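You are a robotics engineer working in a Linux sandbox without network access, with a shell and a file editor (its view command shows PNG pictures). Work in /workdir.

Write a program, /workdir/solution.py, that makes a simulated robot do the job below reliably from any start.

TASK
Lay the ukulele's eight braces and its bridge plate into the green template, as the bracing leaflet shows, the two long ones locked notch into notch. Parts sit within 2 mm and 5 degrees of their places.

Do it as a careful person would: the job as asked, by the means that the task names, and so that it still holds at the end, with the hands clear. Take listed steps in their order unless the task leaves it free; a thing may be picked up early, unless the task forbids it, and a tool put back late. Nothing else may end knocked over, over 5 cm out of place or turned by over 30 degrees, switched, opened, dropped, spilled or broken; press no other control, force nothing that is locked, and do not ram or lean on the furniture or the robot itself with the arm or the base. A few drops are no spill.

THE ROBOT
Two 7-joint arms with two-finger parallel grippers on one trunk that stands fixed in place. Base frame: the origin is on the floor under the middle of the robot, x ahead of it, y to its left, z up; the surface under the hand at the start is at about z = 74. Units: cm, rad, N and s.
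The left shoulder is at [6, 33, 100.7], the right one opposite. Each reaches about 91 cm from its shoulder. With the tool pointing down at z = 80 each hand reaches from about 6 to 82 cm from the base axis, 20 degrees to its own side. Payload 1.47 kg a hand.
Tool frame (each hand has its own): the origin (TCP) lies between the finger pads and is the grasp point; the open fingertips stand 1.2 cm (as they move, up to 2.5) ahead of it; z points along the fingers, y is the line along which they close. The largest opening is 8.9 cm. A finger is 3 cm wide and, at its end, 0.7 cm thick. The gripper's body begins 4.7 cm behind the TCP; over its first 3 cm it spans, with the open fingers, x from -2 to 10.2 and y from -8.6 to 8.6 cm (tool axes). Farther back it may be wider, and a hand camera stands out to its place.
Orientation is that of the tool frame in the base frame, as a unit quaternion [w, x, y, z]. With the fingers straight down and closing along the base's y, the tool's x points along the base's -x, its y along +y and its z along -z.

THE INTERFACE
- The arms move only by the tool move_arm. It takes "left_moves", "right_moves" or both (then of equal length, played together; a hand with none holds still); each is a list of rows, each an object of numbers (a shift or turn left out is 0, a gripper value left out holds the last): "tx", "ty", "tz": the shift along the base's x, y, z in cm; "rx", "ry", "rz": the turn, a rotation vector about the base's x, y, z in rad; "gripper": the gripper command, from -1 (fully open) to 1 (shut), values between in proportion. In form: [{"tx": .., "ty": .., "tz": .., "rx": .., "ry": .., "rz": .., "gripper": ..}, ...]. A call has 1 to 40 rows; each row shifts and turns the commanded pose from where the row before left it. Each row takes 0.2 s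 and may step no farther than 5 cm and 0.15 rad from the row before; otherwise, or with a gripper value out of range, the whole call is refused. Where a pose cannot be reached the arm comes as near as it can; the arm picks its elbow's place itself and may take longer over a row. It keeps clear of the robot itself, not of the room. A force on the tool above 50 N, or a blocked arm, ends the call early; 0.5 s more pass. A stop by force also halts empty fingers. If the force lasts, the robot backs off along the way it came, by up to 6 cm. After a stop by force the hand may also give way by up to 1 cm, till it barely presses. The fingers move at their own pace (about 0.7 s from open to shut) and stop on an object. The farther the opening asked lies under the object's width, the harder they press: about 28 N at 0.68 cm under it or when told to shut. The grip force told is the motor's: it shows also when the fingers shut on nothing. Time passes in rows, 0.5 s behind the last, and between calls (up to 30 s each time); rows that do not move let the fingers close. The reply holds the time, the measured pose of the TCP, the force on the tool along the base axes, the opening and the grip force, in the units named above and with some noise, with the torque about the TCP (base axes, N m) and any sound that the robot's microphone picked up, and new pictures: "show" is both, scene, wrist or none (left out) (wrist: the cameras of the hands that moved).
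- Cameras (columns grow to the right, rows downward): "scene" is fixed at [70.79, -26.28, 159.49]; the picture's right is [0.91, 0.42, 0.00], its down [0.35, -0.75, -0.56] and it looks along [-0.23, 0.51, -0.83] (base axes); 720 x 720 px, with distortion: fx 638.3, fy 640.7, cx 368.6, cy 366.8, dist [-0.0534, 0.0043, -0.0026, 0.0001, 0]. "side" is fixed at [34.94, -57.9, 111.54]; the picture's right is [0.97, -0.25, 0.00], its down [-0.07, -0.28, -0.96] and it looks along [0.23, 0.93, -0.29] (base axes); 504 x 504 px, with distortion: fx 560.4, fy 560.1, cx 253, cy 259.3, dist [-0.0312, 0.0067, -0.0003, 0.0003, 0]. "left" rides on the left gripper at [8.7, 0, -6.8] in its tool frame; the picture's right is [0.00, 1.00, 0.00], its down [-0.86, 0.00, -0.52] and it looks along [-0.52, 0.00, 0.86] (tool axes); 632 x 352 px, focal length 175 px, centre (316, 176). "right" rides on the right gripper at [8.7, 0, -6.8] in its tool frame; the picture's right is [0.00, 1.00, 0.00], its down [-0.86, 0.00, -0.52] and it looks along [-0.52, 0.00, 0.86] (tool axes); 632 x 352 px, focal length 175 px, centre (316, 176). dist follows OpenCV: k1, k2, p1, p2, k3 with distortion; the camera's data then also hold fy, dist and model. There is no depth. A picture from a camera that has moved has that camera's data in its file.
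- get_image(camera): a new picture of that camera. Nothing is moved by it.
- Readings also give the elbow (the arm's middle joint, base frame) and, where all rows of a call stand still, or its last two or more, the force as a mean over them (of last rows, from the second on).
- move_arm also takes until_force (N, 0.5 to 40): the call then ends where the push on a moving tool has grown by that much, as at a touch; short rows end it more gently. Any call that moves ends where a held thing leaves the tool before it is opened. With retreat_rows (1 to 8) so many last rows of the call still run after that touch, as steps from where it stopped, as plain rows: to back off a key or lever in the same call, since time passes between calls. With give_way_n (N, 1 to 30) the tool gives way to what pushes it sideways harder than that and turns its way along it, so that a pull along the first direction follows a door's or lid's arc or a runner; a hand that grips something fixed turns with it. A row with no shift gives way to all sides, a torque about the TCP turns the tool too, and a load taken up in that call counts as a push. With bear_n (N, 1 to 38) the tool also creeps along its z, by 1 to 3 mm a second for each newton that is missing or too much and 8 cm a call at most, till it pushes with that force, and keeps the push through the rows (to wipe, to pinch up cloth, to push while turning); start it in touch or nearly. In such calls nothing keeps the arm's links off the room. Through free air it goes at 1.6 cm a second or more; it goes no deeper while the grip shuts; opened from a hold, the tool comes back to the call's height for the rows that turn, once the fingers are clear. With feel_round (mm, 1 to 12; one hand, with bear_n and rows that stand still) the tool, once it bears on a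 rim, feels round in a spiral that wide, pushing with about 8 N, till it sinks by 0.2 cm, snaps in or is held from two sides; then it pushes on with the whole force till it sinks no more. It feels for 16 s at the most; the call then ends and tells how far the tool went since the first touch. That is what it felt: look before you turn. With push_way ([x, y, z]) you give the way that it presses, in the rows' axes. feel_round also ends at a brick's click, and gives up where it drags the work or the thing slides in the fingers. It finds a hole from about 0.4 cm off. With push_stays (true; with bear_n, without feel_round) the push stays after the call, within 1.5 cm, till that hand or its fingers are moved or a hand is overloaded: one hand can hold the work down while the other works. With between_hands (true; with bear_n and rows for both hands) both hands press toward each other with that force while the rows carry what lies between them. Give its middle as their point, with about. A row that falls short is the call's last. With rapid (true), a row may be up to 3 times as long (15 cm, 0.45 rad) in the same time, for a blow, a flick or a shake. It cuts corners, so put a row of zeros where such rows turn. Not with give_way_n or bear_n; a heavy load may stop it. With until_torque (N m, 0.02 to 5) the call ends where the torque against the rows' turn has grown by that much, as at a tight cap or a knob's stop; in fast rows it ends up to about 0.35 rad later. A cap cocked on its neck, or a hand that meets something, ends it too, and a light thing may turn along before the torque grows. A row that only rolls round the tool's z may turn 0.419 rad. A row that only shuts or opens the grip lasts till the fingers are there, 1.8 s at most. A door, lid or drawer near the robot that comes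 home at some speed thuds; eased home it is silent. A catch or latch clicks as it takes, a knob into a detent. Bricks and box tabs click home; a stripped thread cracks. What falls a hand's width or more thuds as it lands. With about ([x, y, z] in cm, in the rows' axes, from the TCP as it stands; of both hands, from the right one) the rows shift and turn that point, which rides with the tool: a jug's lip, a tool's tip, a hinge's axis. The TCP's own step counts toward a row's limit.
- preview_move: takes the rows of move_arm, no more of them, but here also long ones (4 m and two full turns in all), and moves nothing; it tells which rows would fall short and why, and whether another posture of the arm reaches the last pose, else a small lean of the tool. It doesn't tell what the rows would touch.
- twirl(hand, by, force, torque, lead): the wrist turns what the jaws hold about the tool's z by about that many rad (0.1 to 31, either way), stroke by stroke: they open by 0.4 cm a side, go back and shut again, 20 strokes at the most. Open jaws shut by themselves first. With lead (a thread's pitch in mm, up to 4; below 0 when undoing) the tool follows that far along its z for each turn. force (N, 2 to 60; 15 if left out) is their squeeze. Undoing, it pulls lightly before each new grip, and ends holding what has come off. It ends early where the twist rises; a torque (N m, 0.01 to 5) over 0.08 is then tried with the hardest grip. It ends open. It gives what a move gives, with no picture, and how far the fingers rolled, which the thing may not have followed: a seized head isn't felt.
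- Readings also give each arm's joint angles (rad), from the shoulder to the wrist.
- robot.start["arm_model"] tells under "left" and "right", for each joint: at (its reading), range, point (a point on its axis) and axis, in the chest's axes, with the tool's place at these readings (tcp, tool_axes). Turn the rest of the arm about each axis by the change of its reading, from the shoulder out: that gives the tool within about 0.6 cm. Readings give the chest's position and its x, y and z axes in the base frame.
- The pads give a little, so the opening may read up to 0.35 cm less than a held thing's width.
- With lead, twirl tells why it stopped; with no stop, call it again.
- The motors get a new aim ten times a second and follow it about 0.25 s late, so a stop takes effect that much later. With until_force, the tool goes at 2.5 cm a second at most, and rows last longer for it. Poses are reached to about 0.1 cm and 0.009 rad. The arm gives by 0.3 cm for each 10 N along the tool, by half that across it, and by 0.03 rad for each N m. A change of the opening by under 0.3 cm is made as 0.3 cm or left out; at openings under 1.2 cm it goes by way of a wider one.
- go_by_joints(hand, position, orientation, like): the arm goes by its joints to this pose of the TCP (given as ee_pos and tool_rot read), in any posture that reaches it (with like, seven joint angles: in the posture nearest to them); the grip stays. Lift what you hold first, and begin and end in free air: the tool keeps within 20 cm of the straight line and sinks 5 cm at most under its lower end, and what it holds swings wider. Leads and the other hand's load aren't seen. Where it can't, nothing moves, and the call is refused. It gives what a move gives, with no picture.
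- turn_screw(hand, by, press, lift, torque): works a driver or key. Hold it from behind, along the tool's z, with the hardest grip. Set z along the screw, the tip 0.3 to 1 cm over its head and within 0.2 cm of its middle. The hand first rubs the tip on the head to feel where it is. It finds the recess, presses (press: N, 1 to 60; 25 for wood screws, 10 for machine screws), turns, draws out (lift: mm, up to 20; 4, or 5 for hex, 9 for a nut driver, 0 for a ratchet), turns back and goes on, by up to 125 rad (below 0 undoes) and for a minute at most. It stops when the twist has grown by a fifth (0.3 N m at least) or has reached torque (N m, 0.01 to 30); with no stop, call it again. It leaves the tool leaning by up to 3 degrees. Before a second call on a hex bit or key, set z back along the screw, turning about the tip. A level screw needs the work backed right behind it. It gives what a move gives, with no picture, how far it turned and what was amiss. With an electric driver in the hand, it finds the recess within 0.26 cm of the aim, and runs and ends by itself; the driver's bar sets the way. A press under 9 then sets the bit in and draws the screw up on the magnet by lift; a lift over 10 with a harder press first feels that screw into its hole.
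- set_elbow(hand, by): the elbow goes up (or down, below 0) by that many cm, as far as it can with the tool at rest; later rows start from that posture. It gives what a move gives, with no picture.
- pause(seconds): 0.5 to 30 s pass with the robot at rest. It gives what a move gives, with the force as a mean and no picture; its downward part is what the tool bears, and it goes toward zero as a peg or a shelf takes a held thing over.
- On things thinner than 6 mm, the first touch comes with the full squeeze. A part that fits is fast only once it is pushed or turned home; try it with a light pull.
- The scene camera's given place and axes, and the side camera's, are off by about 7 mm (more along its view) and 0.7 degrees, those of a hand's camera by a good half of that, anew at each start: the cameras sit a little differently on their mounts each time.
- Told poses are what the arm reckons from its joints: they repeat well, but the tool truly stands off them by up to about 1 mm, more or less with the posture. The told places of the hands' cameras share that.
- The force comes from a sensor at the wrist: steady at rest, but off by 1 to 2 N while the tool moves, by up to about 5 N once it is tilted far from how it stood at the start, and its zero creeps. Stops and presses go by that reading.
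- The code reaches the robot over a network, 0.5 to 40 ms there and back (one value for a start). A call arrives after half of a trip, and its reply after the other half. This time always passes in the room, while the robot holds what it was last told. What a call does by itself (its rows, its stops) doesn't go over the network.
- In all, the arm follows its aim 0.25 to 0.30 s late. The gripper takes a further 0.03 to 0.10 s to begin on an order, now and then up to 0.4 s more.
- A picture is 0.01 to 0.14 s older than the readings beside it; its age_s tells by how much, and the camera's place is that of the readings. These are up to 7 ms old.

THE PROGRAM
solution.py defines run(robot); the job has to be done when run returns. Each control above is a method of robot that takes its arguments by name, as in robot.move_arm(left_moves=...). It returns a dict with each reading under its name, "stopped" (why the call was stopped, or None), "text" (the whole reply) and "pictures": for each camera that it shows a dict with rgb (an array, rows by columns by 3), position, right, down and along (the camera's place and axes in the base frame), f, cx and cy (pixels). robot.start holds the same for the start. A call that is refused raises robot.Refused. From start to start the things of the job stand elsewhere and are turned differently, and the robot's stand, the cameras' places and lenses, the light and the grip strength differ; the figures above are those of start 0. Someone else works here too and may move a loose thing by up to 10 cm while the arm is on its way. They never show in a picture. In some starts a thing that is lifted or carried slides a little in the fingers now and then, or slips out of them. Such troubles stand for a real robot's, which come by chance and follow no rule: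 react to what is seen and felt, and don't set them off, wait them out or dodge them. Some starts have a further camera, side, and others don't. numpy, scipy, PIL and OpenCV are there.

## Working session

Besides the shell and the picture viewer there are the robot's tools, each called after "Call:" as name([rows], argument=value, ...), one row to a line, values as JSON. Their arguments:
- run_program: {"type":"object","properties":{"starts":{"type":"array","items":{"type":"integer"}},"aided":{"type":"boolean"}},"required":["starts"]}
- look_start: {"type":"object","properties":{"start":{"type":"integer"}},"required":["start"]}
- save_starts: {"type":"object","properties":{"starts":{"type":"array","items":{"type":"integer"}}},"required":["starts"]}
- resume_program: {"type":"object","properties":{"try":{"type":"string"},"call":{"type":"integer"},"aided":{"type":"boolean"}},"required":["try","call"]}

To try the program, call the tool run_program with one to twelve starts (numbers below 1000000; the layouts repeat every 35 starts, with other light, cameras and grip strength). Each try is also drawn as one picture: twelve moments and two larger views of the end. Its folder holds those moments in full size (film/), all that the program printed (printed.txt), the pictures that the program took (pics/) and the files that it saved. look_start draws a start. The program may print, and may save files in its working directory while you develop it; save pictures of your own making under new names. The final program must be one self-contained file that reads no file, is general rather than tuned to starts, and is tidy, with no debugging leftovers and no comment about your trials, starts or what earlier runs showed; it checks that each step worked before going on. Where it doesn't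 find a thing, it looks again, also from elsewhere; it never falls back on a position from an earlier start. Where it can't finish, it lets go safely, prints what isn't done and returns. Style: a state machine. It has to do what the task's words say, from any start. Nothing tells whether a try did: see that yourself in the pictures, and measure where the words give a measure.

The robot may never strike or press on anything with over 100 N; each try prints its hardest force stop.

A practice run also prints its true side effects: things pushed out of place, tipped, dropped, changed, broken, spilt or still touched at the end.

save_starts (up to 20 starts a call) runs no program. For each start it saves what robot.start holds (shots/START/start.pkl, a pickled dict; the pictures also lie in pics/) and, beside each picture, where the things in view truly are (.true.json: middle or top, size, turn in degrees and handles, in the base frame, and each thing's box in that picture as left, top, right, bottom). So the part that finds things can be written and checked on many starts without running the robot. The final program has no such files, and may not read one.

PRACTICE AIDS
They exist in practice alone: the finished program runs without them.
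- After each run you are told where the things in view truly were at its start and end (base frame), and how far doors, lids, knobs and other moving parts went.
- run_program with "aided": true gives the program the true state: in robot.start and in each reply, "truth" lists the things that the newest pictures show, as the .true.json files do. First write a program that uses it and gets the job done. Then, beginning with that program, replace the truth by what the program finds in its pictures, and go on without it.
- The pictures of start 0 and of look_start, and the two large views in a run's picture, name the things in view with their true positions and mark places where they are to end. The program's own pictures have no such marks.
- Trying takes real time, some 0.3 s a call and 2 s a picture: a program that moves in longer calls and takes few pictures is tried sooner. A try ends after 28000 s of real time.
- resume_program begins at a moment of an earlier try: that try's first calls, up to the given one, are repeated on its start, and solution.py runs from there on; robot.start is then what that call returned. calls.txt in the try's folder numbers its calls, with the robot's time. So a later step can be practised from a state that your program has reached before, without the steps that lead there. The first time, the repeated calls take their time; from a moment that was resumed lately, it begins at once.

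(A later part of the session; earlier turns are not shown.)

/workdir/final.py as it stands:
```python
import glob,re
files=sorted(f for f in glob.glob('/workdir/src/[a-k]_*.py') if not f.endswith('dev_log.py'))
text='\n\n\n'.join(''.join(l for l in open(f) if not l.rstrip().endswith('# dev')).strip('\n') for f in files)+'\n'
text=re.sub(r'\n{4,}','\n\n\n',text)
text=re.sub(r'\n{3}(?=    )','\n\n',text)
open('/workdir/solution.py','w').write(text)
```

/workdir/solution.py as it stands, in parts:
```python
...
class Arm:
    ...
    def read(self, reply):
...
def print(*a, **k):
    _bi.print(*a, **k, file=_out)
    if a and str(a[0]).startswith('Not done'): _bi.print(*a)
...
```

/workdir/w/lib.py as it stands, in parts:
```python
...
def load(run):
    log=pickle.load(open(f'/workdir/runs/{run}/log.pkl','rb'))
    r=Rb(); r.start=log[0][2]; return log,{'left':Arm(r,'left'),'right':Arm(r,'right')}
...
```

```bash
cd /workdir && python3 final.py && python3 -c "import solution" && awk 'length>120{print FILENAME": "FNR": "length}' solution.py; grep -n "print\|truth\|open(\|pickle\|# dev" solution.py; python3 -m pyflakes solution.py 2>&1 | head; python3 - <<'E'
import re,ast
s=open('/workdir/solution.py').read(); t=ast.parse(s)
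names=set()
for n in ast.walk(t):
    if isinstance(n,(ast.FunctionDef,ast.ClassDef)): names.add(n.name)
for n in t.body:
    if isinstance(n,ast.Assign):
        for x in ast.walk(n.targets[0]):
            if isinstance(x,ast.Name): names.add(x.id)
    if isinstance(n,(ast.Import,ast.ImportFrom)):
        for a in n.names: names.add((a.asname or a.name).split('.')[0])
print([n for n in names if len(re.findall(r'\b'+n+r'\b',s))<2])
E
wc -l solution.py; cp solution.py w/final2.py; cp -r src src_bak10; sed -n 1,215p solution.py
```

```text
2221:            print(f"Not done: {reason}.", *(f"Not laid: {slot.kind.name}." for slot in SLOTS if slot not in job.laid))
python3.13: No module named pyflakes
['run']
2223 solution.py
"""Lays the ukulele's braces and bridge plate into the green template, in the leaflet's order.

The hand cameras measure the template and find the parts by their outlines. The states of Job are then, for each slot:

    find_part -> choose_grasp -> approach -> take -> align -> insert, lock or lay_plate -> release -> press

A part that cannot go straight into its slot is first drawn clear (drag), stood up (hand_over) or put down in the open
(set_aside). One that has been moved or has slipped out is looked for again (examine, search). inspect ends the job.
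"""
from collections import Counter
from copy import copy
from dataclasses import dataclass, replace
from functools import lru_cache, partial
from itertools import product

import cv2
import numpy as np
from scipy.spatial.transform import Rotation

rad = np.radians
UP = np.array([0.0, 0.0, 1.0])
DOWN = np.diag([-1.0, 1.0, -1.0])


def turn(vector):
    return Rotation.from_rotvec(vector).as_matrix()


def turn_of(matrix):
    return Rotation.from_matrix(matrix).as_rotvec()


def about_z(angle):
    return turn([0.0, 0.0, angle])


def wrap(angle, period=2 * np.pi):
    return (angle + period / 2) % period - period / 2


def unit(angle):
    return np.array([np.cos(angle), np.sin(angle)])


def at(xy, z):
    return np.array([xy[0], xy[1], z], float)


# ---------------------------------------------------------------- the kit
# Template frame: origin where the two long slots cross, v toward the neck, heights from its top.

SLOT_DEPTH = 0.38
SLOT_PLAY = 0.05               # on each side of a part
TEMPLATE_OVER_TABLE = 2.26
BOARD_OVER_TABLE = 1.6
BOARD = (-14.0, 14.0, -20.05, 17.7, 3.0)     # u from, to; v from, to; corner radius
# The template's edge: its distance from the origin every 10 degrees, from the neck round to the tail.
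TEMPLATE_EDGE = (15.9, 16.0, 16.3, 15.9, 14.4, 11.9, 9.5, 8.3, 8.0, 8.2, 9.0,
                 10.7, 13.5, 16.1, 17.7, 18.4, 18.6, 18.5, 18.3)
BAND = 0.75                    # the pale soundboard shows round the template, level with the slots' floors
NOTCH_AT = -2.0                # along a cross brace, from its middle


@dataclass(frozen=True)
class Kind:
    name: str
    length: float
    width: float
    height: float
    end_height: float
    scallop: float             # length of each carved end
    grip_height: float         # of the fingertips over the part's underside
    short_side: float = 0.0    # of the trapezoid plate, which lies toward its +y
    notch: str = ""
    toppled: "Kind" = None     # the brace that this is, lying on its side with its top toward +y ...
    inverted: bool = False     # ... or upside down

    @property
    def standing(self):
        return self.toppled or self

    @property
    def handed(self):
        """Whether a half turn makes a difference."""
        return bool(self.notch or self.short_side or self.toppled)

    def top(self, s):
        rise = np.clip((self.length / 2 - np.abs(s)) / self.scallop, 0, 1)
        return self.end_height + (self.height - self.end_height) * rise ** 2

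    def corners(self, play=0.0):
        a, b = self.length / 2 + play, self.width / 2 + play
        if self.short_side:
            return np.array([[-a - 1.4 * play, -b], [a + 1.4 * play, -b],
                             [self.short_side / 2 + 0.4 * play, b], [-self.short_side / 2 - 0.4 * play, b]])
        return np.array([[-a, -b], [a, -b], [a, b], [-a, b]])


LOWER = Kind("lower cross brace", 21.0, 0.7, 1.5, 0.35, 3.5, 0.5, notch="top")
UPPER = Kind("upper cross brace", 21.0, 0.7, 1.5, 0.35, 3.5, 0.5, notch="under")
NECK = Kind("neck brace", 10.4, 1.4, 0.8, 0.45, 3.0, 0.33)
TRANSVERSE = Kind("transverse bar", 15.8, 0.9, 1.6, 0.4, 3.5, 0.5)
PLATE = Kind("bridge plate", 10.8, 2.4, 0.4, 0.4, 1.0, 0.0, short_side=6.0)
LONG_TONE = Kind("long tone bar", 14.0, 0.6, 1.3, 0.4, 3.2, 0.5)
SHORT_TONE = Kind("short tone bar", 10.0, 0.6, 1.2, 0.4, 3.2, 0.5)
FINGER = Kind("finger brace", 3.6, 0.6, 1.0, 0.45, 1.35, 0.42)
REST = Kind("plate rest", 5.4, 4.0, 0.8, 0.8, 1.0, 0.0)


@lru_cache(None)
def postures(kind):
    """A part standing and, if it is a brace, on its side and upside down."""
    if kind is PLATE:
        return (kind,)
    name, length, width, height = kind.name, kind.length, kind.width, kind.height
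    return (kind, Kind(name, length, height, width, width, kind.scallop, 0.1, toppled=kind),
            Kind(name, length, width, height, height, kind.scallop, 0.2, toppled=kind, inverted=True))


@dataclass(frozen=True)
class Slot:
    kind: Kind
    u: float
    v: float
    angle: float
    side: int = 1              # the wall, along the part's y, that the part is laid against

    def corners(self):
        return self.kind.corners(SLOT_PLAY) @ about_z(self.angle)[:2, :2].T + [self.u, self.v]


SLOTS = (                      # in the leaflet's order
    Slot(LOWER, 1.414, -1.414, rad(-45), side=-1),
    Slot(UPPER, -1.414, -1.414, rad(225)),
    Slot(NECK, 0.0, 13.66, 0.0),
    Slot(TRANSVERSE, 0.0, 10.96, 0.0),
    Slot(PLATE, 0.0, -5.786, 0.0),
    Slot(LONG_TONE, -0.4, -10.97, rad(-14)),
    Slot(SHORT_TONE, -0.6, -14.37, rad(-14)),
    Slot(FINGER, 7.43, -3.79, rad(225)),
    Slot(FINGER, -7.43, -3.79, rad(-45)),
)


@dataclass
class Frame:
    """A place and axes in the base frame."""
    origin: np.ndarray
    axes: np.ndarray

    @staticmethod
    def level(xy, z, yaw):
        return Frame(at(xy, z), about_z(yaw))

    @property
    def yaw(self):
        return float(np.arctan2(self.axes[1, 0], self.axes[0, 0]))

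    def out(self, points):
        return points @ self.axes.T + self.origin

    def into(self, points):
        return (points - self.origin) @ self.axes

    def then(self, inner):
        return Frame(self.out(inner.origin), self.axes @ inner.axes)

    def relative(self, other):
        return Frame(self.into(other.origin), self.axes.T @ other.axes)

    def inverse(self):
        return Frame(-self.origin @ self.axes, self.axes.T)

    def nudged(self, six):
        return self.then(Frame(np.array(six[:3], float), turn(six[3:])))

    def half_turned(self):
        return self.nudged([0, 0, 0, 0, 0, np.pi])


def rim(corners, spacing, margin=0.0):
    """Points along a polygon's sides, with the outward normals there."""
    points, normals = [], []
    for a, b in zip(corners, np.roll(corners, -1, axis=0)):
        length = np.linalg.norm(b - a)
        d = (b - a) / length
        s = np.linspace(margin, length - margin, max(3, int(length / spacing)))
        points.append(a + s[:, None] * d)
        normals.append(np.tile([d[1], -d[0]], (len(s), 1)))
    return np.vstack(points), np.vstack(normals)


def outside(corners, points):
    """Distance of points outside a convex polygon (less at its corners, below 0 within)."""
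    d = np.roll(corners, -1, axis=0) - corners
    normals = np.stack([d[:, 1], -d[:, 0]], 1) / np.linalg.norm(d, axis=1)[:, None]
    return (points[..., :2] @ normals.T - np.sum(corners * normals, 1)).max(-1)


def outside_board(template, points):
    u0, u1, v0, v1, radius = BOARD
    q = template.into(points)[..., :2] - [(u0 + u1) / 2, (v0 + v1) / 2]
    q = np.abs(q) - [(u1 - u0) / 2 - radius, (v1 - v0) / 2 - radius]
    return np.linalg.norm(np.maximum(q, 0), axis=-1) + np.minimum(q.max(-1), 0) - radius


def flat(points, z=0.0):
    return np.concatenate([points, np.broadcast_to(np.asarray(z, float), points.shape[:-1])[..., None]], -1)


# ---------------------------------------------------------------- the arms

SHOULDER = {"left": np.array([6.0, 33.0, 100.7]), "right": np.array([6.0, -33.0, 100.7])}
WRIST_MIDDLE = -np.pi          # tool yaw less the arm's heading, with the last joint at zero
WRIST_RANGE = rad(155)
```

Call:
run_program(starts=[112,113,114,115,116,117,118,119,120,121,122,123])

```text
start 112: the program ran to its end; ended at 456 s after 248 calls; force stops 0; side effects: none; picture: runs/048_start112/film.png
truly, at the start (base frame, cm): lower cross brace middle [65.0, 62.7, 74.7], turned 179.0 degrees; upper cross brace middle [52.0, 59.7, 74.7], turned 180.0 degrees; transverse bar middle [40.5, 43.8, 74.8], turned 37.0 degrees; neck brace middle [58.7, 52.6, 74.4], turned -27.0 degrees; long tone bar middle [38.8, 8.6, 74.6], turned -27.0 degrees; short tone bar middle [74.0, -0.3, 74.6], turned 140.0 degrees; finger brace middle [49.4, 7.9, 74.5], turned 108.0 degrees; finger brace middle [51.3, 3.0, 74.5], turned 158.0 degrees; bridge plate middle [64.9, 4.0, 75.0], turned -3.0 degrees; plate rest middle [64.9, 4.0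, 74.4], turned -93.0 degrees; white plug middle [52.0, -13.4, 74.5], turned 90.0 degrees; white plug middle [52.0, -17.6, 74.5], turned 90.0 degrees; white lead middle [62.0, -15.4, 74.2]; yellow plug middle [53.1, -26.9, 74.5], turned 0.0 degrees; yellow plug middle [48.9, -26.9, 74.5], turned 0.0 degrees
truly, at the end (base frame, cm): lower cross brace middle [63.4, 29.2, 76.6], turned -45.0 degrees; upper cross brace middle [60.5, 29.2, 76.6], turned -135.0 degrees; transverse bar middle [62.0, 41.8, 76.6], turned 0.0 degrees; neck brace middle [62.1, 44.4, 76.2], turned 0.0 degrees; long tone bar middle [61.7, 19.7, 76.5], turned -14.0 degrees; short tone bar middle [61.5, 16.3, 76.4], turned 166.0 degrees; finger brace middle [69.4, 26.9, 76.4], turned -135.0 degrees; finger brace middle [54.6, 26.9, 76.4], turned 134.0 degrees; bridge plate middle [62.0, 24.9, 76.1], turned -90.0 degrees; yellow lead middle [51.1, -36.0, 74.2]; yellow plug middle [48.9, -26.9, 74.5], turned 0.0 degrees; yellow plug middle [53.1, -26.9, 74.5], turned 0.0 degrees; white plug middle [52.0, -17.6, 74.5], turned 90.0 degrees; bracing leaflet middle [86.1, 27.6, 87.3], turned -91.0 degrees; white plug middle [52.0, -13.4, 74.5], turned 90.0 degrees; white lead middle [62.0, -15.4, 74.2]

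start 113: the program ran to its end; ended at 542 s after 286 calls; force stops 0; side effects: none; picture: runs/048_start113/film.png
truly, at the start (base frame, cm): lower cross brace middle [49.8, 57.5, 74.7], turned -2.0 degrees; upper cross brace middle [63.7, 53.9, 74.7], turned -2.0 degrees; transverse bar middle [60.9, 50.5, 74.8], turned -1.0 degrees; neck brace middle [67.0, 45.4, 74.4], turned -1.0 degrees; long tone bar middle [70.0, -2.3, 74.6], turned -89.0 degrees; short tone bar middle [53.5, -2.8, 74.6], turned -166.0 degrees; finger brace middle [63.1, 0.0, 74.5], turned -34.0 degrees; finger brace middle [57.4, 4.5, 74.5], turned -11.0 degrees; bridge plate middle [64.4, -9.4, 75.0], turned -22.0 degrees; white plug middle [52.0, -18.4, 74.5], turned 90.0 degrees; plate rest middle [64.4, -9.4, 74.4], turned -112.0 degrees; white plug middle [52.0, -22.6, 74.5], turned 90.0 degrees; white lead middle [62.0, -20.4, 74.2]; yellow plug middle [48.9, -31.9, 74.5], turned 0.0 degrees; yellow plug middle [53.1, -31.9, 74.5], turned 0.0 degrees
truly, at the end (base frame, cm): lower cross brace middle [63.4, 24.2, 76.6], turned -45.0 degrees; upper cross brace middle [60.5, 24.2, 76.6], turned -135.0 degrees; transverse bar middle [62.0, 36.7, 76.6], turned 0.0 degrees; neck brace middle [62.0, 39.5, 76.2], turned 0.0 degrees; long tone bar middle [61.6, 14.7, 76.5], turned -14.0 degrees; short tone bar middle [61.5, 11.4, 76.4], turned -14.0 degrees; finger brace middle [54.6, 21.9, 76.4], turned -45.0 degrees; finger brace middle [69.4, 21.9, 76.4], turned 46.0 degrees; bridge plate middle [61.9, 19.9, 76.1], turned -90.0 degrees; yellow lead middle [51.1, -41.0, 74.2]; yellow plug middle [48.9, -31.9, 74.5], turned 0.0 degrees; yellow plug middle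 [53.1, -31.9, 74.5], turned 0.0 degrees; white plug middle [52.0, -22.6, 74.5], turned 90.0 degrees; white plug middle [52.0, -18.4, 74.5], turned 90.0 degrees; bracing leaflet middle [87.6, 29.8, 87.3], turned -90.0 degrees; white lead middle [62.0, -20.4, 74.2]

start 114: the program ran to its end; ended at 540 s after 287 calls; force stops 0; side effects: none; picture: runs/048_start114/film.png
truly, at the start (base frame, cm): lower cross brace middle [70.9, 61.2, 74.7], turned -176.0 degrees; upper cross brace middle [60.6, 54.1, 74.7], turned -4.0 degrees; transverse bar middle [58.1, 50.5, 74.8], turned -4.0 degrees; neck brace middle [59.9, 46.2, 74.4], turned -10.0 degrees; long tone bar middle [40.2, 0.3, 74.6], turned 94.0 degrees; short tone bar middle [64.6, -4.5, 74.6], turned -87.0 degrees; finger brace middle [55.5, -9.8, 74.5], turned 42.0 degrees; finger brace middle [74.9, -2.1, 74.5], turned 169.0 degrees; bridge plate middle [80.9, -2.8, 75.0], turned -13.0 degrees; white plug middle [52.0, -18.4, 74.5], turned 90.0 degrees; white plug middle [52.0, -22.6, 74.5], turned 90.0 degrees; yellow plug middle [48.9, -32.0, 74.5], turned 0.0 degrees; white lead middle [62.0, -20.5, 74.2]; bracing leaflet middle [86.0, 25.9, 87.3], turned -89.0 degrees; yellow plug middle [53.1, -32.0, 74.5], turned 0.0 degrees
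truly, at the end (base frame, cm): lower cross brace middle [63.4, 24.2, 76.6], turned -45.0 degrees; upper cross brace middle [60.6, 24.2, 76.6], turned -135.0 degrees; transverse bar middle [62.1, 36.7, 76.6], turned 0.0 degrees; neck brace middle [62.1, 39.4, 76.2], turned 0.0 degrees; long tone bar middle [61.7, 14.7, 76.5], turned 166.0 degrees; short tone bar middle [61.5, 11.3, 76.4], turned -14.0 degrees; finger brace middle [69.5, 21.8, 76.4], turned -135.0 degrees; finger brace middle [54.5, 21.9, 76.4], turned 134.0 degrees; bridge plate middle [62.1, 19.9, 76.1], turned -90.0 degrees; yellow lead middle [51.0, -41.0, 74.2]; yellow plug middle [48.9, -32.0, 74.5], turned 0.0 degrees; yellow plug middle [53.1, -32.0, 74.5], turned 0.0 degrees; white plug middle [52.0, -22.6, 74.5], turned 90.0 degrees; bracing leaflet middle [86.0, 25.9, 87.3], turned -89.0 degrees; white plug middle [52.0, -18.4, 74.5], turned 90.0 degrees; white lead middle [62.0, -20.5, 74.2]

start 115: the program ran to its end; ended at 555 s after 294 calls; force stops 0; side effects: none; picture: runs/048_start115/film.png
truly, at the start (base frame, cm): lower cross brace middle [59.8, 59.1, 74.7], turned -6.0 degrees; upper cross brace middle [63.2, 54.8, 74.7], turned 5.0 degrees; transverse bar middle [59.5, 50.7, 74.8], turned -1.0 degrees; neck brace middle [56.6, 46.5, 74.4], turned -5.0 degrees; long tone bar middle [45.8, 2.5, 74.6], turned 14.0 degrees; short tone bar middle [46.0, 23.4, 74.6], turned -84.0 degrees; finger brace middle [65.7, 2.6, 74.5], turned 29.0 degrees; finger brace middle [74.9, 4.1, 74.5], turned -173.0 degrees; bridge plate middle [68.5, -7.7, 75.0], turned 2.0 degrees; white plug middle [52.0, -18.4, 74.5], turned 90.0 degrees; white plug middle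 [52.0, -22.6, 74.5], turned 90.0 degrees; plate rest middle [68.5, -7.7, 74.4], turned -88.0 degrees; white lead middle [62.0, -20.4, 74.2]; yellow plug middle [48.9, -31.9, 74.5], turned 0.0 degrees; yellow plug middle [53.1, -31.9, 74.5], turned 0.0 degrees; yellow lead middle [51.1, -41.0, 74.2]
truly, at the end (base frame, cm): lower cross brace middle [63.4, 24.2, 76.6], turned -45.0 degrees; upper cross brace middle [60.6, 24.2, 76.6], turned -135.0 degrees; transverse bar middle [62.0, 36.8, 76.6], turned 0.0 degrees; neck brace middle [62.1, 39.5, 76.2], turned 0.0 degrees; long tone bar middle [61.7, 14.7, 76.5], turned 166.0 degrees; short tone bar middle [61.4, 11.3, 76.4], turned -14.0 degrees; finger brace middle [69.4, 21.8, 76.4], turned -135.0 degrees; finger brace middle [54.6, 21.9, 76.4], turned -45.0 degrees; bridge plate middle [62.1, 19.9, 76.1], turned -90.0 degrees; yellow lead middle [51.1, -41.0, 74.2]; yellow plug middle [48.9, -31.9, 74.5], turned 0.0 degrees; yellow plug middle [53.1, -31.9, 74.5], turned 0.0 degrees; white plug middle [52.0, -22.6, 74.5], turned 90.0 degrees; white plug middle [52.0, -18.4, 74.5], turned 90.0 degrees; bracing leaflet middle [88.3, 27.7, 87.3], turned -90.0 degrees; white lead middle [62.0, -20.4, 74.2]

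start 116: the program ran to its end; ended at 483 s after 256 calls; force stops 0; side effects: none; picture: runs/048_start116/film.png
truly, at the start (base frame, cm): lower cross brace middle [67.1, 62.8, 74.7], turned 0.0 degrees; upper cross brace middle [62.3, 59.2, 74.7], turned -4.0 degrees; transverse bar middle [53.8, 55.1, 74.8], turned 3.0 degrees; neck brace middle [60.6, 65.9, 74.4], turned -174.0 degrees; long tone bar middle [55.4, 7.7, 74.6], turned 16.0 degrees; short tone bar middle [41.9, 3.3, 74.6], turned -131.0 degrees; finger brace middle [56.3, -6.9, 74.5], turned 134.0 degrees; finger brace middle [44.8, 28.8, 74.5], turned 161.0 degrees; bridge plate middle [69.0, 2.7, 75.0], turned 28.0 degrees; white plug middle [52.0, -13.4, 74.5], turned 90.0 degrees; white plug middle [52.0, -17.6, 74.5], turned 90.0 degrees; white lead middle [62.0, -15.4, 74.2]; plate rest middle [69.0, 2.7, 74.4], turned -62.0 degrees; yellow plug middle [48.9, -26.9, 74.5], turned 0.0 degrees; yellow plug middle [53.1, -26.9, 74.5], turned 0.0 degrees; yellow lead middle [51.1, -36.0, 74.2]
truly, at the end (base frame, cm): lower cross brace middle [63.4, 29.2, 76.6], turned -45.0 degrees; upper cross brace middle [60.6, 29.2, 76.6], turned -135.0 degrees; transverse bar middle [62.0, 41.7, 76.6], turned 0.0 degrees; neck brace middle [62.0, 44.5, 76.2], turned 180.0 degrees; long tone bar middle [61.7, 19.7, 76.5], turned 166.0 degrees; short tone bar middle [61.5, 16.3, 76.4], turned -14.0 degrees; finger brace middle [54.6, 26.9, 76.4], turned 134.0 degrees; finger brace middle [69.4, 26.8, 76.4], turned -135.0 degrees; bridge plate middle [62.0, 24.9, 76.1], turned -90.0 degrees; yellow lead middle [51.1, -36.0, 74.2]; yellow plug middle [48.9, -26.9, 74.5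], turned 0.0 degrees; yellow plug middle [53.1, -26.9, 74.5], turned 0.0 degrees; white plug middle [52.0, -17.6, 74.5], turned 90.0 degrees; bracing leaflet middle [85.6, 21.5, 87.3], turned -90.0 degrees; white plug middle [52.0, -13.4, 74.5], turned 90.0 degrees; white lead middle [62.0, -15.4, 74.2]

start 117: the program ran to its end; ended at 576 s after 309 calls; force stops 0; side effects: none; picture: runs/048_start117/film.png
truly, at the start (base frame, cm): lower cross brace middle [64.2, 59.5, 74.7], turned 3.0 degrees; upper cross brace middle [64.5, 54.9, 74.7], turned -7.0 degrees; transverse bar middle [60.5, 50.4, 74.8], turned -2.0 degrees; neck brace middle [56.4, 46.4, 74.4], turned 8.0 degrees; long tone bar middle [49.7, -10.5, 74.6], turned -175.0 degrees; short tone bar middle [43.1, 7.4, 74.6], turned 130.0 degrees; finger brace middle [75.3, -7.1, 74.5], turned 25.0 degrees; finger brace middle [65.9, -9.4, 74.5], turned -13.0 degrees; bridge plate middle [57.6, -1.3, 75.0], turned -29.0 degrees; plate rest middle [57.6, -1.3, 74.4], turned -119.0 degrees; white plug middle [52.0, -18.4, 74.5], turned 90.0 degrees; white plug middle [52.0, -22.6, 74.5], turned 90.0 degrees; white lead middle [62.0, -20.5, 74.2]; yellow plug middle [48.9, -32.0, 74.5], turned 0.0 degrees; yellow plug middle [53.1, -32.0, 74.5], turned 0.0 degrees
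truly, at the end (base frame, cm): lower cross brace middle [63.4, 24.2, 76.6], turned -45.0 degrees; upper cross brace middle [60.6, 24.2, 76.6], turned -135.0 degrees; transverse bar middle [62.1, 36.7, 76.6], turned 0.0 degrees; neck brace middle [62.1, 39.4, 76.2], turned 0.0 degrees; long tone bar middle [61.7, 14.7, 76.5], turned -14.0 degrees; short tone bar middle [61.5, 11.3, 76.4], turned 166.0 degrees; finger brace middle [54.6, 21.9, 76.4], turned 135.0 degrees; finger brace middle [69.4, 21.9, 76.4], turned -135.0 degrees; bridge plate middle [61.9, 19.9, 76.1], turned -90.0 degrees; yellow lead middle [51.0, -41.0, 74.2]; yellow plug middle [48.9, -32.0, 74.5], turned 0.0 degrees; yellow plug middle [53.1, -32.0, 74.5], turned 0.0 degrees; white plug middle [52.0, -22.6, 74.5], turned 90.0 degrees; white plug middle [52.0, -18.4, 74.5], turned 90.0 degrees; bracing leaflet middle [87.2, 27.1, 87.3], turned -89.0 degrees; white lead middle [62.0, -20.5, 74.2]

start 118: the program ran to its end; ended at 564 s after 292 calls; force stops 0; side effects: none; picture: runs/048_start118/film.png
truly, at the start (base frame, cm): lower cross brace middle [59.5, 66.3, 74.7], turned 179.0 degrees; upper cross brace middle [67.1, 60.2, 74.7], turned 11.0 degrees; transverse bar middle [61.2, 55.1, 74.8], turned 2.0 degrees; neck brace middle [63.3, 50.1, 74.4], turned -2.0 degrees; long tone bar middle [58.3, 5.5, 74.6], turned 23.0 degrees; short tone bar middle [48.1, -2.9, 74.6], turned -172.0 degrees; finger brace middle [64.3, -3.0, 74.5], turned 125.0 degrees; finger brace middle [37.5, 25.3, 74.5], turned -44.0 degrees; bridge plate middle [69.7, -2.1, 75.0], turned 10.0 degrees; white plug middle [52.0, -13.4, 74.5], turned 90.0 degrees; white plug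 middle [52.0, -17.6, 74.5], turned 90.0 degrees; white lead middle [62.0, -15.5, 74.2]; plate rest middle [69.7, -2.1, 74.4], turned -80.0 degrees; yellow plug middle [48.9, -27.0, 74.5], turned 0.0 degrees; yellow plug middle [53.1, -27.0, 74.5], turned 0.0 degrees
truly, at the end (base frame, cm): lower cross brace middle [63.4, 29.2, 76.6], turned -45.0 degrees; upper cross brace middle [60.6, 29.2, 76.6], turned -135.0 degrees; transverse bar middle [62.1, 41.7, 76.6], turned 0.0 degrees; neck brace middle [62.1, 44.4, 76.2], turned 0.0 degrees; long tone bar middle [61.7, 19.7, 76.5], turned 166.0 degrees; short tone bar middle [61.5, 16.3, 76.4], turned -14.0 degrees; finger brace middle [54.6, 26.9, 76.4], turned 135.0 degrees; finger brace middle [69.4, 26.9, 76.4], turned 45.0 degrees; bridge plate middle [62.0, 24.9, 76.1], turned -90.0 degrees; yellow lead middle [51.0, -36.0, 74.2]; yellow plug middle [48.9, -27.0, 74.5], turned 0.0 degrees; yellow plug middle [53.1, -27.0, 74.5], turned 0.0 degrees; bracing leaflet middle [85.7, 29.2, 87.3], turned -90.0 degrees; white plug middle [52.0, -17.6, 74.5], turned 90.0 degrees; white plug middle [52.0, -13.4, 74.5], turned 90.0 degrees; white lead middle [62.0, -15.5, 74.2]

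start 119: the program ran to its end; ended at 595 s after 327 calls; force stops 0; side effects: none; picture: runs/048_start119/film.png
truly, at the start (base frame, cm): lower cross brace middle [59.1, 59.0, 74.7], turned -2.0 degrees; upper cross brace middle [65.3, 54.6, 74.7], turned 4.0 degrees; transverse bar middle [57.7, 50.6, 74.8], turned -2.0 degrees; neck brace middle [66.7, 46.2, 74.4], turned 165.0 degrees; long tone bar middle [50.4, -3.3, 74.6], turned -161.0 degrees; short tone bar middle [44.8, -8.9, 74.6], turned 9.0 degrees; finger brace middle [65.8, -6.1, 74.5], turned -36.0 degrees; finger brace middle [65.2, -10.4, 74.5], turned 142.0 degrees; bridge plate middle [74.7, -4.8, 75.0], turned 30.0 degrees; yellow lead middle [51.1, -41.0, 74.2]; yellow plug middle [48.9, -31.9, 74.5], turned 0.0 degrees; yellow plug middle [53.1, -31.9, 74.5], turned 0.0 degrees; white plug middle [52.0, -22.6, 74.5], turned 90.0 degrees
truly, at the end (base frame, cm): lower cross brace middle [63.4, 24.3, 76.6], turned -45.0 degrees; upper cross brace middle [60.5, 24.3, 76.6], turned -135.0 degrees; transverse bar middle [62.1, 36.8, 76.6], turned 0.0 degrees; neck brace middle [62.0, 39.4, 76.2], turned 180.0 degrees; long tone bar middle [61.6, 14.7, 76.5], turned -14.0 degrees; short tone bar middle [61.5, 11.3, 76.4], turned 166.0 degrees; finger brace middle [69.5, 21.9, 76.4], turned 45.0 degrees; finger brace middle [54.6, 21.8, 76.4], turned 135.0 degrees; bridge plate middle [61.9, 19.9, 76.1], turned -90.0 degrees; yellow lead middle [51.1, -41.0, 74.2]; yellow plug middle [48.9, -31.9, 74.5], turned 0.0 degrees; yellow plug middle [53.1, -31.9, 74.5], turned 0.0 degrees; white plug middle [52.0, -22.6, 74.5], turned 90.0 degrees; bracing leaflet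 middle [86.0, 27.1, 87.3], turned -91.0 degrees; white plug middle [52.0, -18.4, 74.5], turned 90.0 degrees; white lead middle [62.0, -20.4, 74.2]

start 120: the program ran to its end; ended at 518 s after 278 calls; force stops 0; side effects: none; picture: runs/048_start120/film.png
truly, at the start (base frame, cm): lower cross brace middle [66.3, 58.8, 74.7], turned 11.0 degrees; upper cross brace middle [59.6, 54.1, 74.7], turned 3.0 degrees; transverse bar middle [58.0, 50.5, 74.8], turned -4.0 degrees; neck brace middle [67.5, 45.5, 74.4], turned 13.0 degrees; long tone bar middle [37.8, 4.5, 74.6], turned 104.0 degrees; short tone bar middle [44.7, 4.9, 74.6], turned 116.0 degrees; finger brace middle [72.1, 0.4, 74.5], turned -64.0 degrees; finger brace middle [77.5, -7.9, 74.5], turned -45.0 degrees; bridge plate middle [63.6, -2.2, 75.0], turned 28.0 degrees; plate rest middle [63.6, -2.2, 74.4], turned -62.0 degrees; white plug middle [52.0, -18.4, 74.5], turned 90.0 degrees; white plug middle [52.0, -22.6, 74.5], turned 90.0 degrees; white lead middle [62.0, -20.5, 74.2]; yellow plug middle [48.9, -32.0, 74.5], turned 0.0 degrees; yellow plug middle [53.1, -32.0, 74.5], turned 0.0 degrees
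truly, at the end (base frame, cm): lower cross brace middle [63.4, 24.2, 76.6], turned -45.0 degrees; upper cross brace middle [60.6, 24.2, 76.6], turned -135.0 degrees; transverse bar middle [62.1, 36.7, 76.6], turned 0.0 degrees; neck brace middle [62.0, 39.4, 76.2], turned 0.0 degrees; long tone bar middle [61.7, 14.7, 76.5], turned 166.0 degrees; short tone bar middle [61.5, 11.3, 76.4], turned 166.0 degrees; finger brace middle [69.4, 21.9, 76.4], turned 46.0 degrees; finger brace middle [54.6, 21.8, 76.4], turned -45.0 degrees; bridge plate middle [61.9, 19.9, 76.1], turned -90.0 degrees; yellow lead middle [51.0, -41.0, 74.2]; yellow plug middle [48.9, -32.0, 74.5], turned 0.0 degrees; yellow plug middle [53.1, -32.0, 74.5], turned 0.0 degrees; white plug middle [52.0, -22.6, 74.5], turned 90.0 degrees; white plug middle [52.0, -18.4, 74.5], turned 90.0 degrees; bracing leaflet middle [86.7, 24.4, 87.3], turned -90.0 degrees; white lead middle [62.0, -20.5, 74.2]

start 121: the program ran to its end; ended at 540 s after 300 calls; force stops 0; side effects: none; picture: runs/048_start121/film.png
truly, at the start (base frame, cm): lower cross brace middle [54.7, 60.5, 74.7], turned -3.0 degrees; upper cross brace middle [60.4, 54.7, 74.7], turned -2.0 degrees; transverse bar middle [57.4, 49.1, 74.8], turned -2.0 degrees; neck brace middle [72.9, 47.1, 74.4], turned -145.0 degrees; long tone bar middle [66.5, 4.1, 74.6], turned 174.0 degrees; short tone bar middle [56.9, -3.8, 74.6], turned -96.0 degrees; finger brace middle [40.3, 5.5, 74.5], turned -5.0 degrees; finger brace middle [47.1, -0.8, 74.5], turned -41.0 degrees; bridge plate middle [69.2, -6.0, 75.0], turned 10.0 degrees; white plug middle [52.0, -18.4, 74.5], turned 90.0 degrees; white plug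 middle [52.0, -22.6, 74.5], turned 90.0 degrees; plate rest middle [69.2, -6.0, 74.4], turned -80.0 degrees; white lead middle [62.0, -20.5, 74.2]; yellow plug middle [48.9, -32.0, 74.5], turned 0.0 degrees; yellow plug middle [53.1, -32.0, 74.5], turned 0.0 degrees
truly, at the end (base frame, cm): lower cross brace middle [63.4, 24.2, 76.6], turned -45.0 degrees; upper cross brace middle [60.6, 24.2, 76.6], turned -135.0 degrees; transverse bar middle [62.1, 36.7, 76.6], turned 0.0 degrees; neck brace middle [62.1, 39.4, 76.2], turned 180.0 degrees; long tone bar middle [61.7, 14.7, 76.5], turned 166.0 degrees; short tone bar middle [61.5, 11.3, 76.4], turned -14.0 degrees; finger brace middle [69.4, 21.9, 76.4], turned 45.0 degrees; finger brace middle [54.6, 21.9, 76.4], turned -46.0 degrees; bridge plate middle [62.1, 19.9, 76.1], turned -90.0 degrees; yellow lead middle [51.0, -41.0, 74.2]; yellow plug middle [48.9, -32.0, 74.5], turned 0.0 degrees; yellow plug middle [53.1, -32.0, 74.5], turned 0.0 degrees; white plug middle [52.0, -22.6, 74.5], turned 90.0 degrees; white plug middle [52.0, -18.4, 74.5], turned 90.0 degrees; bracing leaflet middle [88.4, 24.5, 87.3], turned -90.0 degrees; white lead middle [62.0, -20.5, 74.2]

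start 122: the program ran to its end; ended at 526 s after 294 calls; force stops 0; side effects: none; picture: runs/048_start122/film.png
truly, at the start (base frame, cm): lower cross brace middle [58.8, 61.3, 74.7], turned 2.0 degrees; upper cross brace middle [53.0, 54.5, 74.7], turned 3.0 degrees; transverse bar middle [60.9, 51.4, 74.8], turned 0.0 degrees; neck brace middle [40.3, 41.2, 74.4], turned 179.0 degrees; long tone bar middle [38.3, 3.0, 74.6], turned -163.0 degrees; short tone bar middle [75.3, -6.6, 74.6], turned 82.0 degrees; finger brace middle [38.5, -4.8, 74.5], turned 33.0 degrees; finger brace middle [58.7, -13.1, 74.5], turned -105.0 degrees; bridge plate middle [62.1, -2.9, 75.0], turned 5.0 degrees; plate rest middle [62.1, -2.9, 74.4], turned -85.0 degrees; white plug middle [52.0, -18.4, 74.5], turned 90.0 degrees; white plug middle [52.0, -22.6, 74.5], turned 90.0 degrees; white lead middle [62.0, -20.5, 74.2]
truly, at the end (base frame, cm): lower cross brace middle [63.4, 24.2, 76.6], turned -45.0 degrees; upper cross brace middle [60.6, 24.2, 76.6], turned -135.0 degrees; transverse bar middle [62.1, 36.7, 76.6], turned 0.0 degrees; neck brace middle [62.1, 39.4, 76.2], turned -180.0 degrees; long tone bar middle [61.7, 14.7, 76.5], turned -14.0 degrees; short tone bar middle [61.5, 11.3, 76.4], turned 166.0 degrees; finger brace middle [69.4, 21.8, 76.4], turned -135.0 degrees; finger brace middle [54.6, 21.9, 76.4], turned -45.0 degrees; bridge plate middle [62.1, 19.9, 76.1], turned -90.0 degrees; yellow lead middle [51.0, -41.0, 74.2]; yellow plug middle [48.9, -32.0, 74.5], turned 0.0 degrees; yellow plug middle [53.1, -32.0, 74.5], turned 0.0 degrees; white plug middle [52.0, -22.6, 74.5], turned 90.0 degrees; white plug middle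 [52.0, -18.4, 74.5], turned 90.0 degrees; bracing leaflet middle [87.1, 25.8, 87.3], turned -89.0 degrees; white lead middle [62.0, -20.5, 74.2]

start 123: the program ran to its end; ended at 621 s after 336 calls; force stops 0; side effects: none; picture: runs/048_start123/film.png
truly, at the start (base frame, cm): lower cross brace middle [67.3, 59.1, 74.7], turned -2.0 degrees; upper cross brace middle [61.9, 53.9, 74.7], turned 2.0 degrees; transverse bar middle [70.7, 49.6, 74.8], turned -5.0 degrees; neck brace middle [40.9, 41.2, 74.4], turned -45.0 degrees; long tone bar middle [65.1, -8.0, 74.6], turned 81.0 degrees; short tone bar middle [50.4, -3.3, 74.6], turned 12.0 degrees; finger brace middle [58.0, -12.7, 74.5], turned -179.0 degrees; finger brace middle [83.2, -5.7, 74.5], turned -131.0 degrees; bridge plate middle [72.6, 0.8, 75.0], turned -14.0 degrees; white plug middle [52.0, -18.4, 74.5], turned 90.0 degrees; white plug middle [52.0, -22.6, 74.5], turned 90.0 degrees; white lead middle [62.0, -20.4, 74.2]; yellow plug middle [48.9, -31.9, 74.5], turned 0.0 degrees; yellow plug middle [53.1, -31.9, 74.5], turned 0.0 degrees; plate rest middle [72.6, 0.8, 74.4], turned -104.0 degrees; yellow lead middle [51.1, -41.0, 74.2]
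truly, at the end (base frame, cm): lower cross brace middle [63.4, 24.2, 76.6], turned -45.0 degrees; upper cross brace middle [60.6, 24.2, 76.6], turned -135.0 degrees; transverse bar middle [62.0, 36.8, 76.6], turned 0.0 degrees; neck brace middle [62.1, 39.5, 76.2], turned 0.0 degrees; long tone bar middle [61.7, 14.7, 76.5], turned 166.0 degrees; short tone bar middle [61.5, 11.3, 76.4], turned 166.0 degrees; finger brace middle [69.4, 21.9, 76.4], turned -135.0 degrees; finger brace middle [54.6, 21.9, 76.4], turned -45.0 degrees; bridge plate middle [62.0, 19.9, 76.1], turned -90.0 degrees; yellow lead middle [51.1, -41.0, 74.2]; yellow plug middle [48.9, -31.9, 74.5], turned 0.0 degrees; yellow plug middle [53.1, -31.9, 74.5], turned 0.0 degrees; white plug middle [52.0, -22.6, 74.5], turned 90.0 degrees; white plug middle [52.0, -18.4, 74.5], turned 90.0 degrees; white lead middle [62.0, -20.4, 74.2]; bracing leaflet middle [87.4, 19.4, 87.3], turned -89.0 degrees
```

```bash
cd /workdir && cmp solution.py w/final2.py && cat runs/048_*/printed.txt | head; ls runs/048_start119; cat runs/048_start119/pics/006_left.json; cat > w/t44.py <<'E'
import glob,json,os,numpy as np
for d in sorted(glob.glob('/workdir/runs/048_*')):
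    P=[]
    for f in sorted(glob.glob(d+'/pics/*_left.json')+glob.glob(d+'/pics/*_right.json')):
        j=json.load(open(f)); n=int(os.path.basename(f)[:3]); P.append((n,os.path.basename(f)[4],np.array(j['position'])))
    out=[]
    for i,(n,h,p) in enumerate(P):
        if n>36 and i<len(P)-3 and p[2]>94.5 and p[2]<98.2: out.append(f"{n}{h}(prev pic {P[i-1][0]}) {p.round(0)}")
    print(os.path.basename(d),len(P),out)
E
python3 w/t44.py
```

```text
calls.txt
film
film.png
pics
printed.txt
solution.py
048_start112 31 ['38r(prev pic 36) [56. 15. 96.]', '39r(prev pic 38) [76.  1. 97.]', '43r(prev pic 39) [52.  3. 98.]']
048_start113 33 ['37r(prev pic 30) [54. 12. 98.]', '39r(prev pic 37) [56. 10. 96.]', '40r(prev pic 39) [76. -4. 97.]', '44r(prev pic 40) [52. -2. 98.]']
048_start114 33 ['38r(prev pic 36) [56. 10. 96.]', '39r(prev pic 38) [76. -5. 97.]', '43r(prev pic 39) [52. -3. 98.]']
048_start115 36 ['41r(prev pic 34) [54. 12. 98.]', '43r(prev pic 41) [56. 10. 96.]', '44r(prev pic 43) [76. -4. 97.]', '190l(prev pic 188) [57. -9. 95.]']
048_start116 31 ['37r(prev pic 36) [76.  1. 97.]']
048_start117 41 ['37r(prev pic 36) [76. -4. 97.]', '141l(prev pic 135) [56. 46. 95.]', '287l(prev pic 275) [62.  4. 96.]']
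048_start118 37 ['196r(prev pic 185) [45.  8. 95.]']
048_start119 35 ['39r(prev pic 32) [54. 12. 98.]', '41r(prev pic 39) [56. 10. 96.]', '42r(prev pic 41) [76. -4. 97.]', '46r(prev pic 42) [52. -2. 98.]']
048_start120 32 ['38r(prev pic 36) [56. 10. 96.]', '39r(prev pic 38) [76. -4. 97.]', '43r(prev pic 39) [52. -2. 98.]']
048_start121 33 ['43r(prev pic 36) [54. 12. 98.]', '45r(prev pic 43) [56. 10. 96.]', '46r(prev pic 45) [76. -4. 97.]', '50r(prev pic 46) [52. -2. 98.]']
048_start122 35 ['38r(prev pic 31) [54. 12. 98.]', '40r(prev pic 38) [56. 10. 96.]', '41r(prev pic 40) [76. -4. 97.]', '45r(prev pic 41) [52. -2. 98.]', '161l(prev pic 158) [61. 51. 96.]']
048_start123 37 ['40r(prev pic 38) [56. 10. 96.]', '41r(prev pic 40) [76. -4. 97.]', '352l(prev pic 341) [57. -9. 96.]']cat: runs/048_start119/pics/006_left.json: No such file or directory
```

View /workdir/runs/048_start123/film.png

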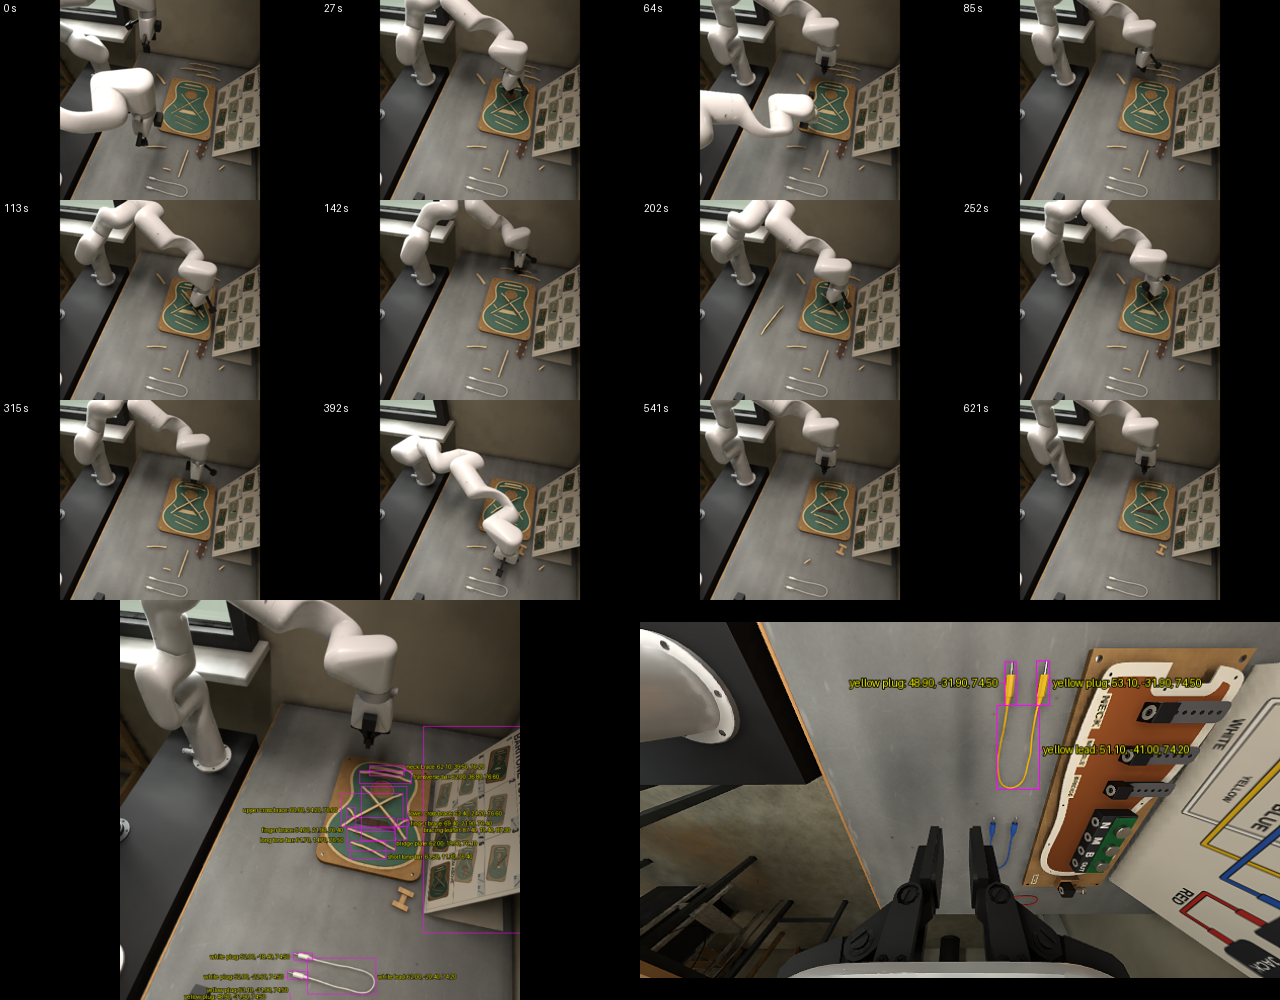

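```bash
cd /workdir && python3 - <<'E'
import cv2,glob,numpy as np,os
def im(s,n):
    f=glob.glob(f'runs/048_start{s}/pics/{n:03d}_*.png')[0]; i=cv2.imread(f); i=np.clip(i*1.25,0,255).astype(np.uint8)
    cv2.putText(i,f'{s}:{n}',(5,20),0,.6,(0,255,255),2); return i
L=[(115,188,190),(117,135,141),(117,275,287),(118,185,196),(122,158,161),(123,341,352)]
rows=[np.hstack([im(s,a),im(s,b)]) for s,a,b in L]
cv2.imwrite('w/a.png',np.vstack(rows[:3])); cv2.imwrite('w/b.png',np.vstack(rows[3:]))
T=[]
for d in sorted(glob.glob('runs/048_*')):
    f=sorted(glob.glob(d+'/pics/*_left.png'))[-2]; i=cv2.imread(f)[20:300,130:500]; i=np.clip(i*1.2,0,255).astype(np.uint8)
    cv2.putText(i,d[-3:],(5,20),0,.6,(0,255,255),2); T.append(i)
cv2.imwrite('w/v.png',np.vstack([np.hstack(T[i:i+4]) for i in (0,4,8)]))
for s,a,b in L:
    print(s,[os.path.basename(f)[:5] for f in sorted(glob.glob(f'runs/048_start{s}/pics/*.png')) if a-25<int(os.path.basename(f)[:3])<b+35])
E
```

```text
115 ['173_r', '188_l', '190_l', '194_l', '197_l', '199_l', '222_l']
117 ['135_l', '141_l', '145_l', '146_l', '147_l', '168_l']
117 ['260_r', '275_l', '287_l', '288_l', '289_l', '290_l', '311_l']
118 ['162_l', '185_r', '196_r', '198_r', '199_r', '202_l', '223_l']
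122 ['135_l', '158_l', '161_l', '162_l', '167_l', '188_l']
123 ['325_r', '341_l', '352_l', '353_l', '354_l', '356_l', '381_l', '382_l', '383_l']
```

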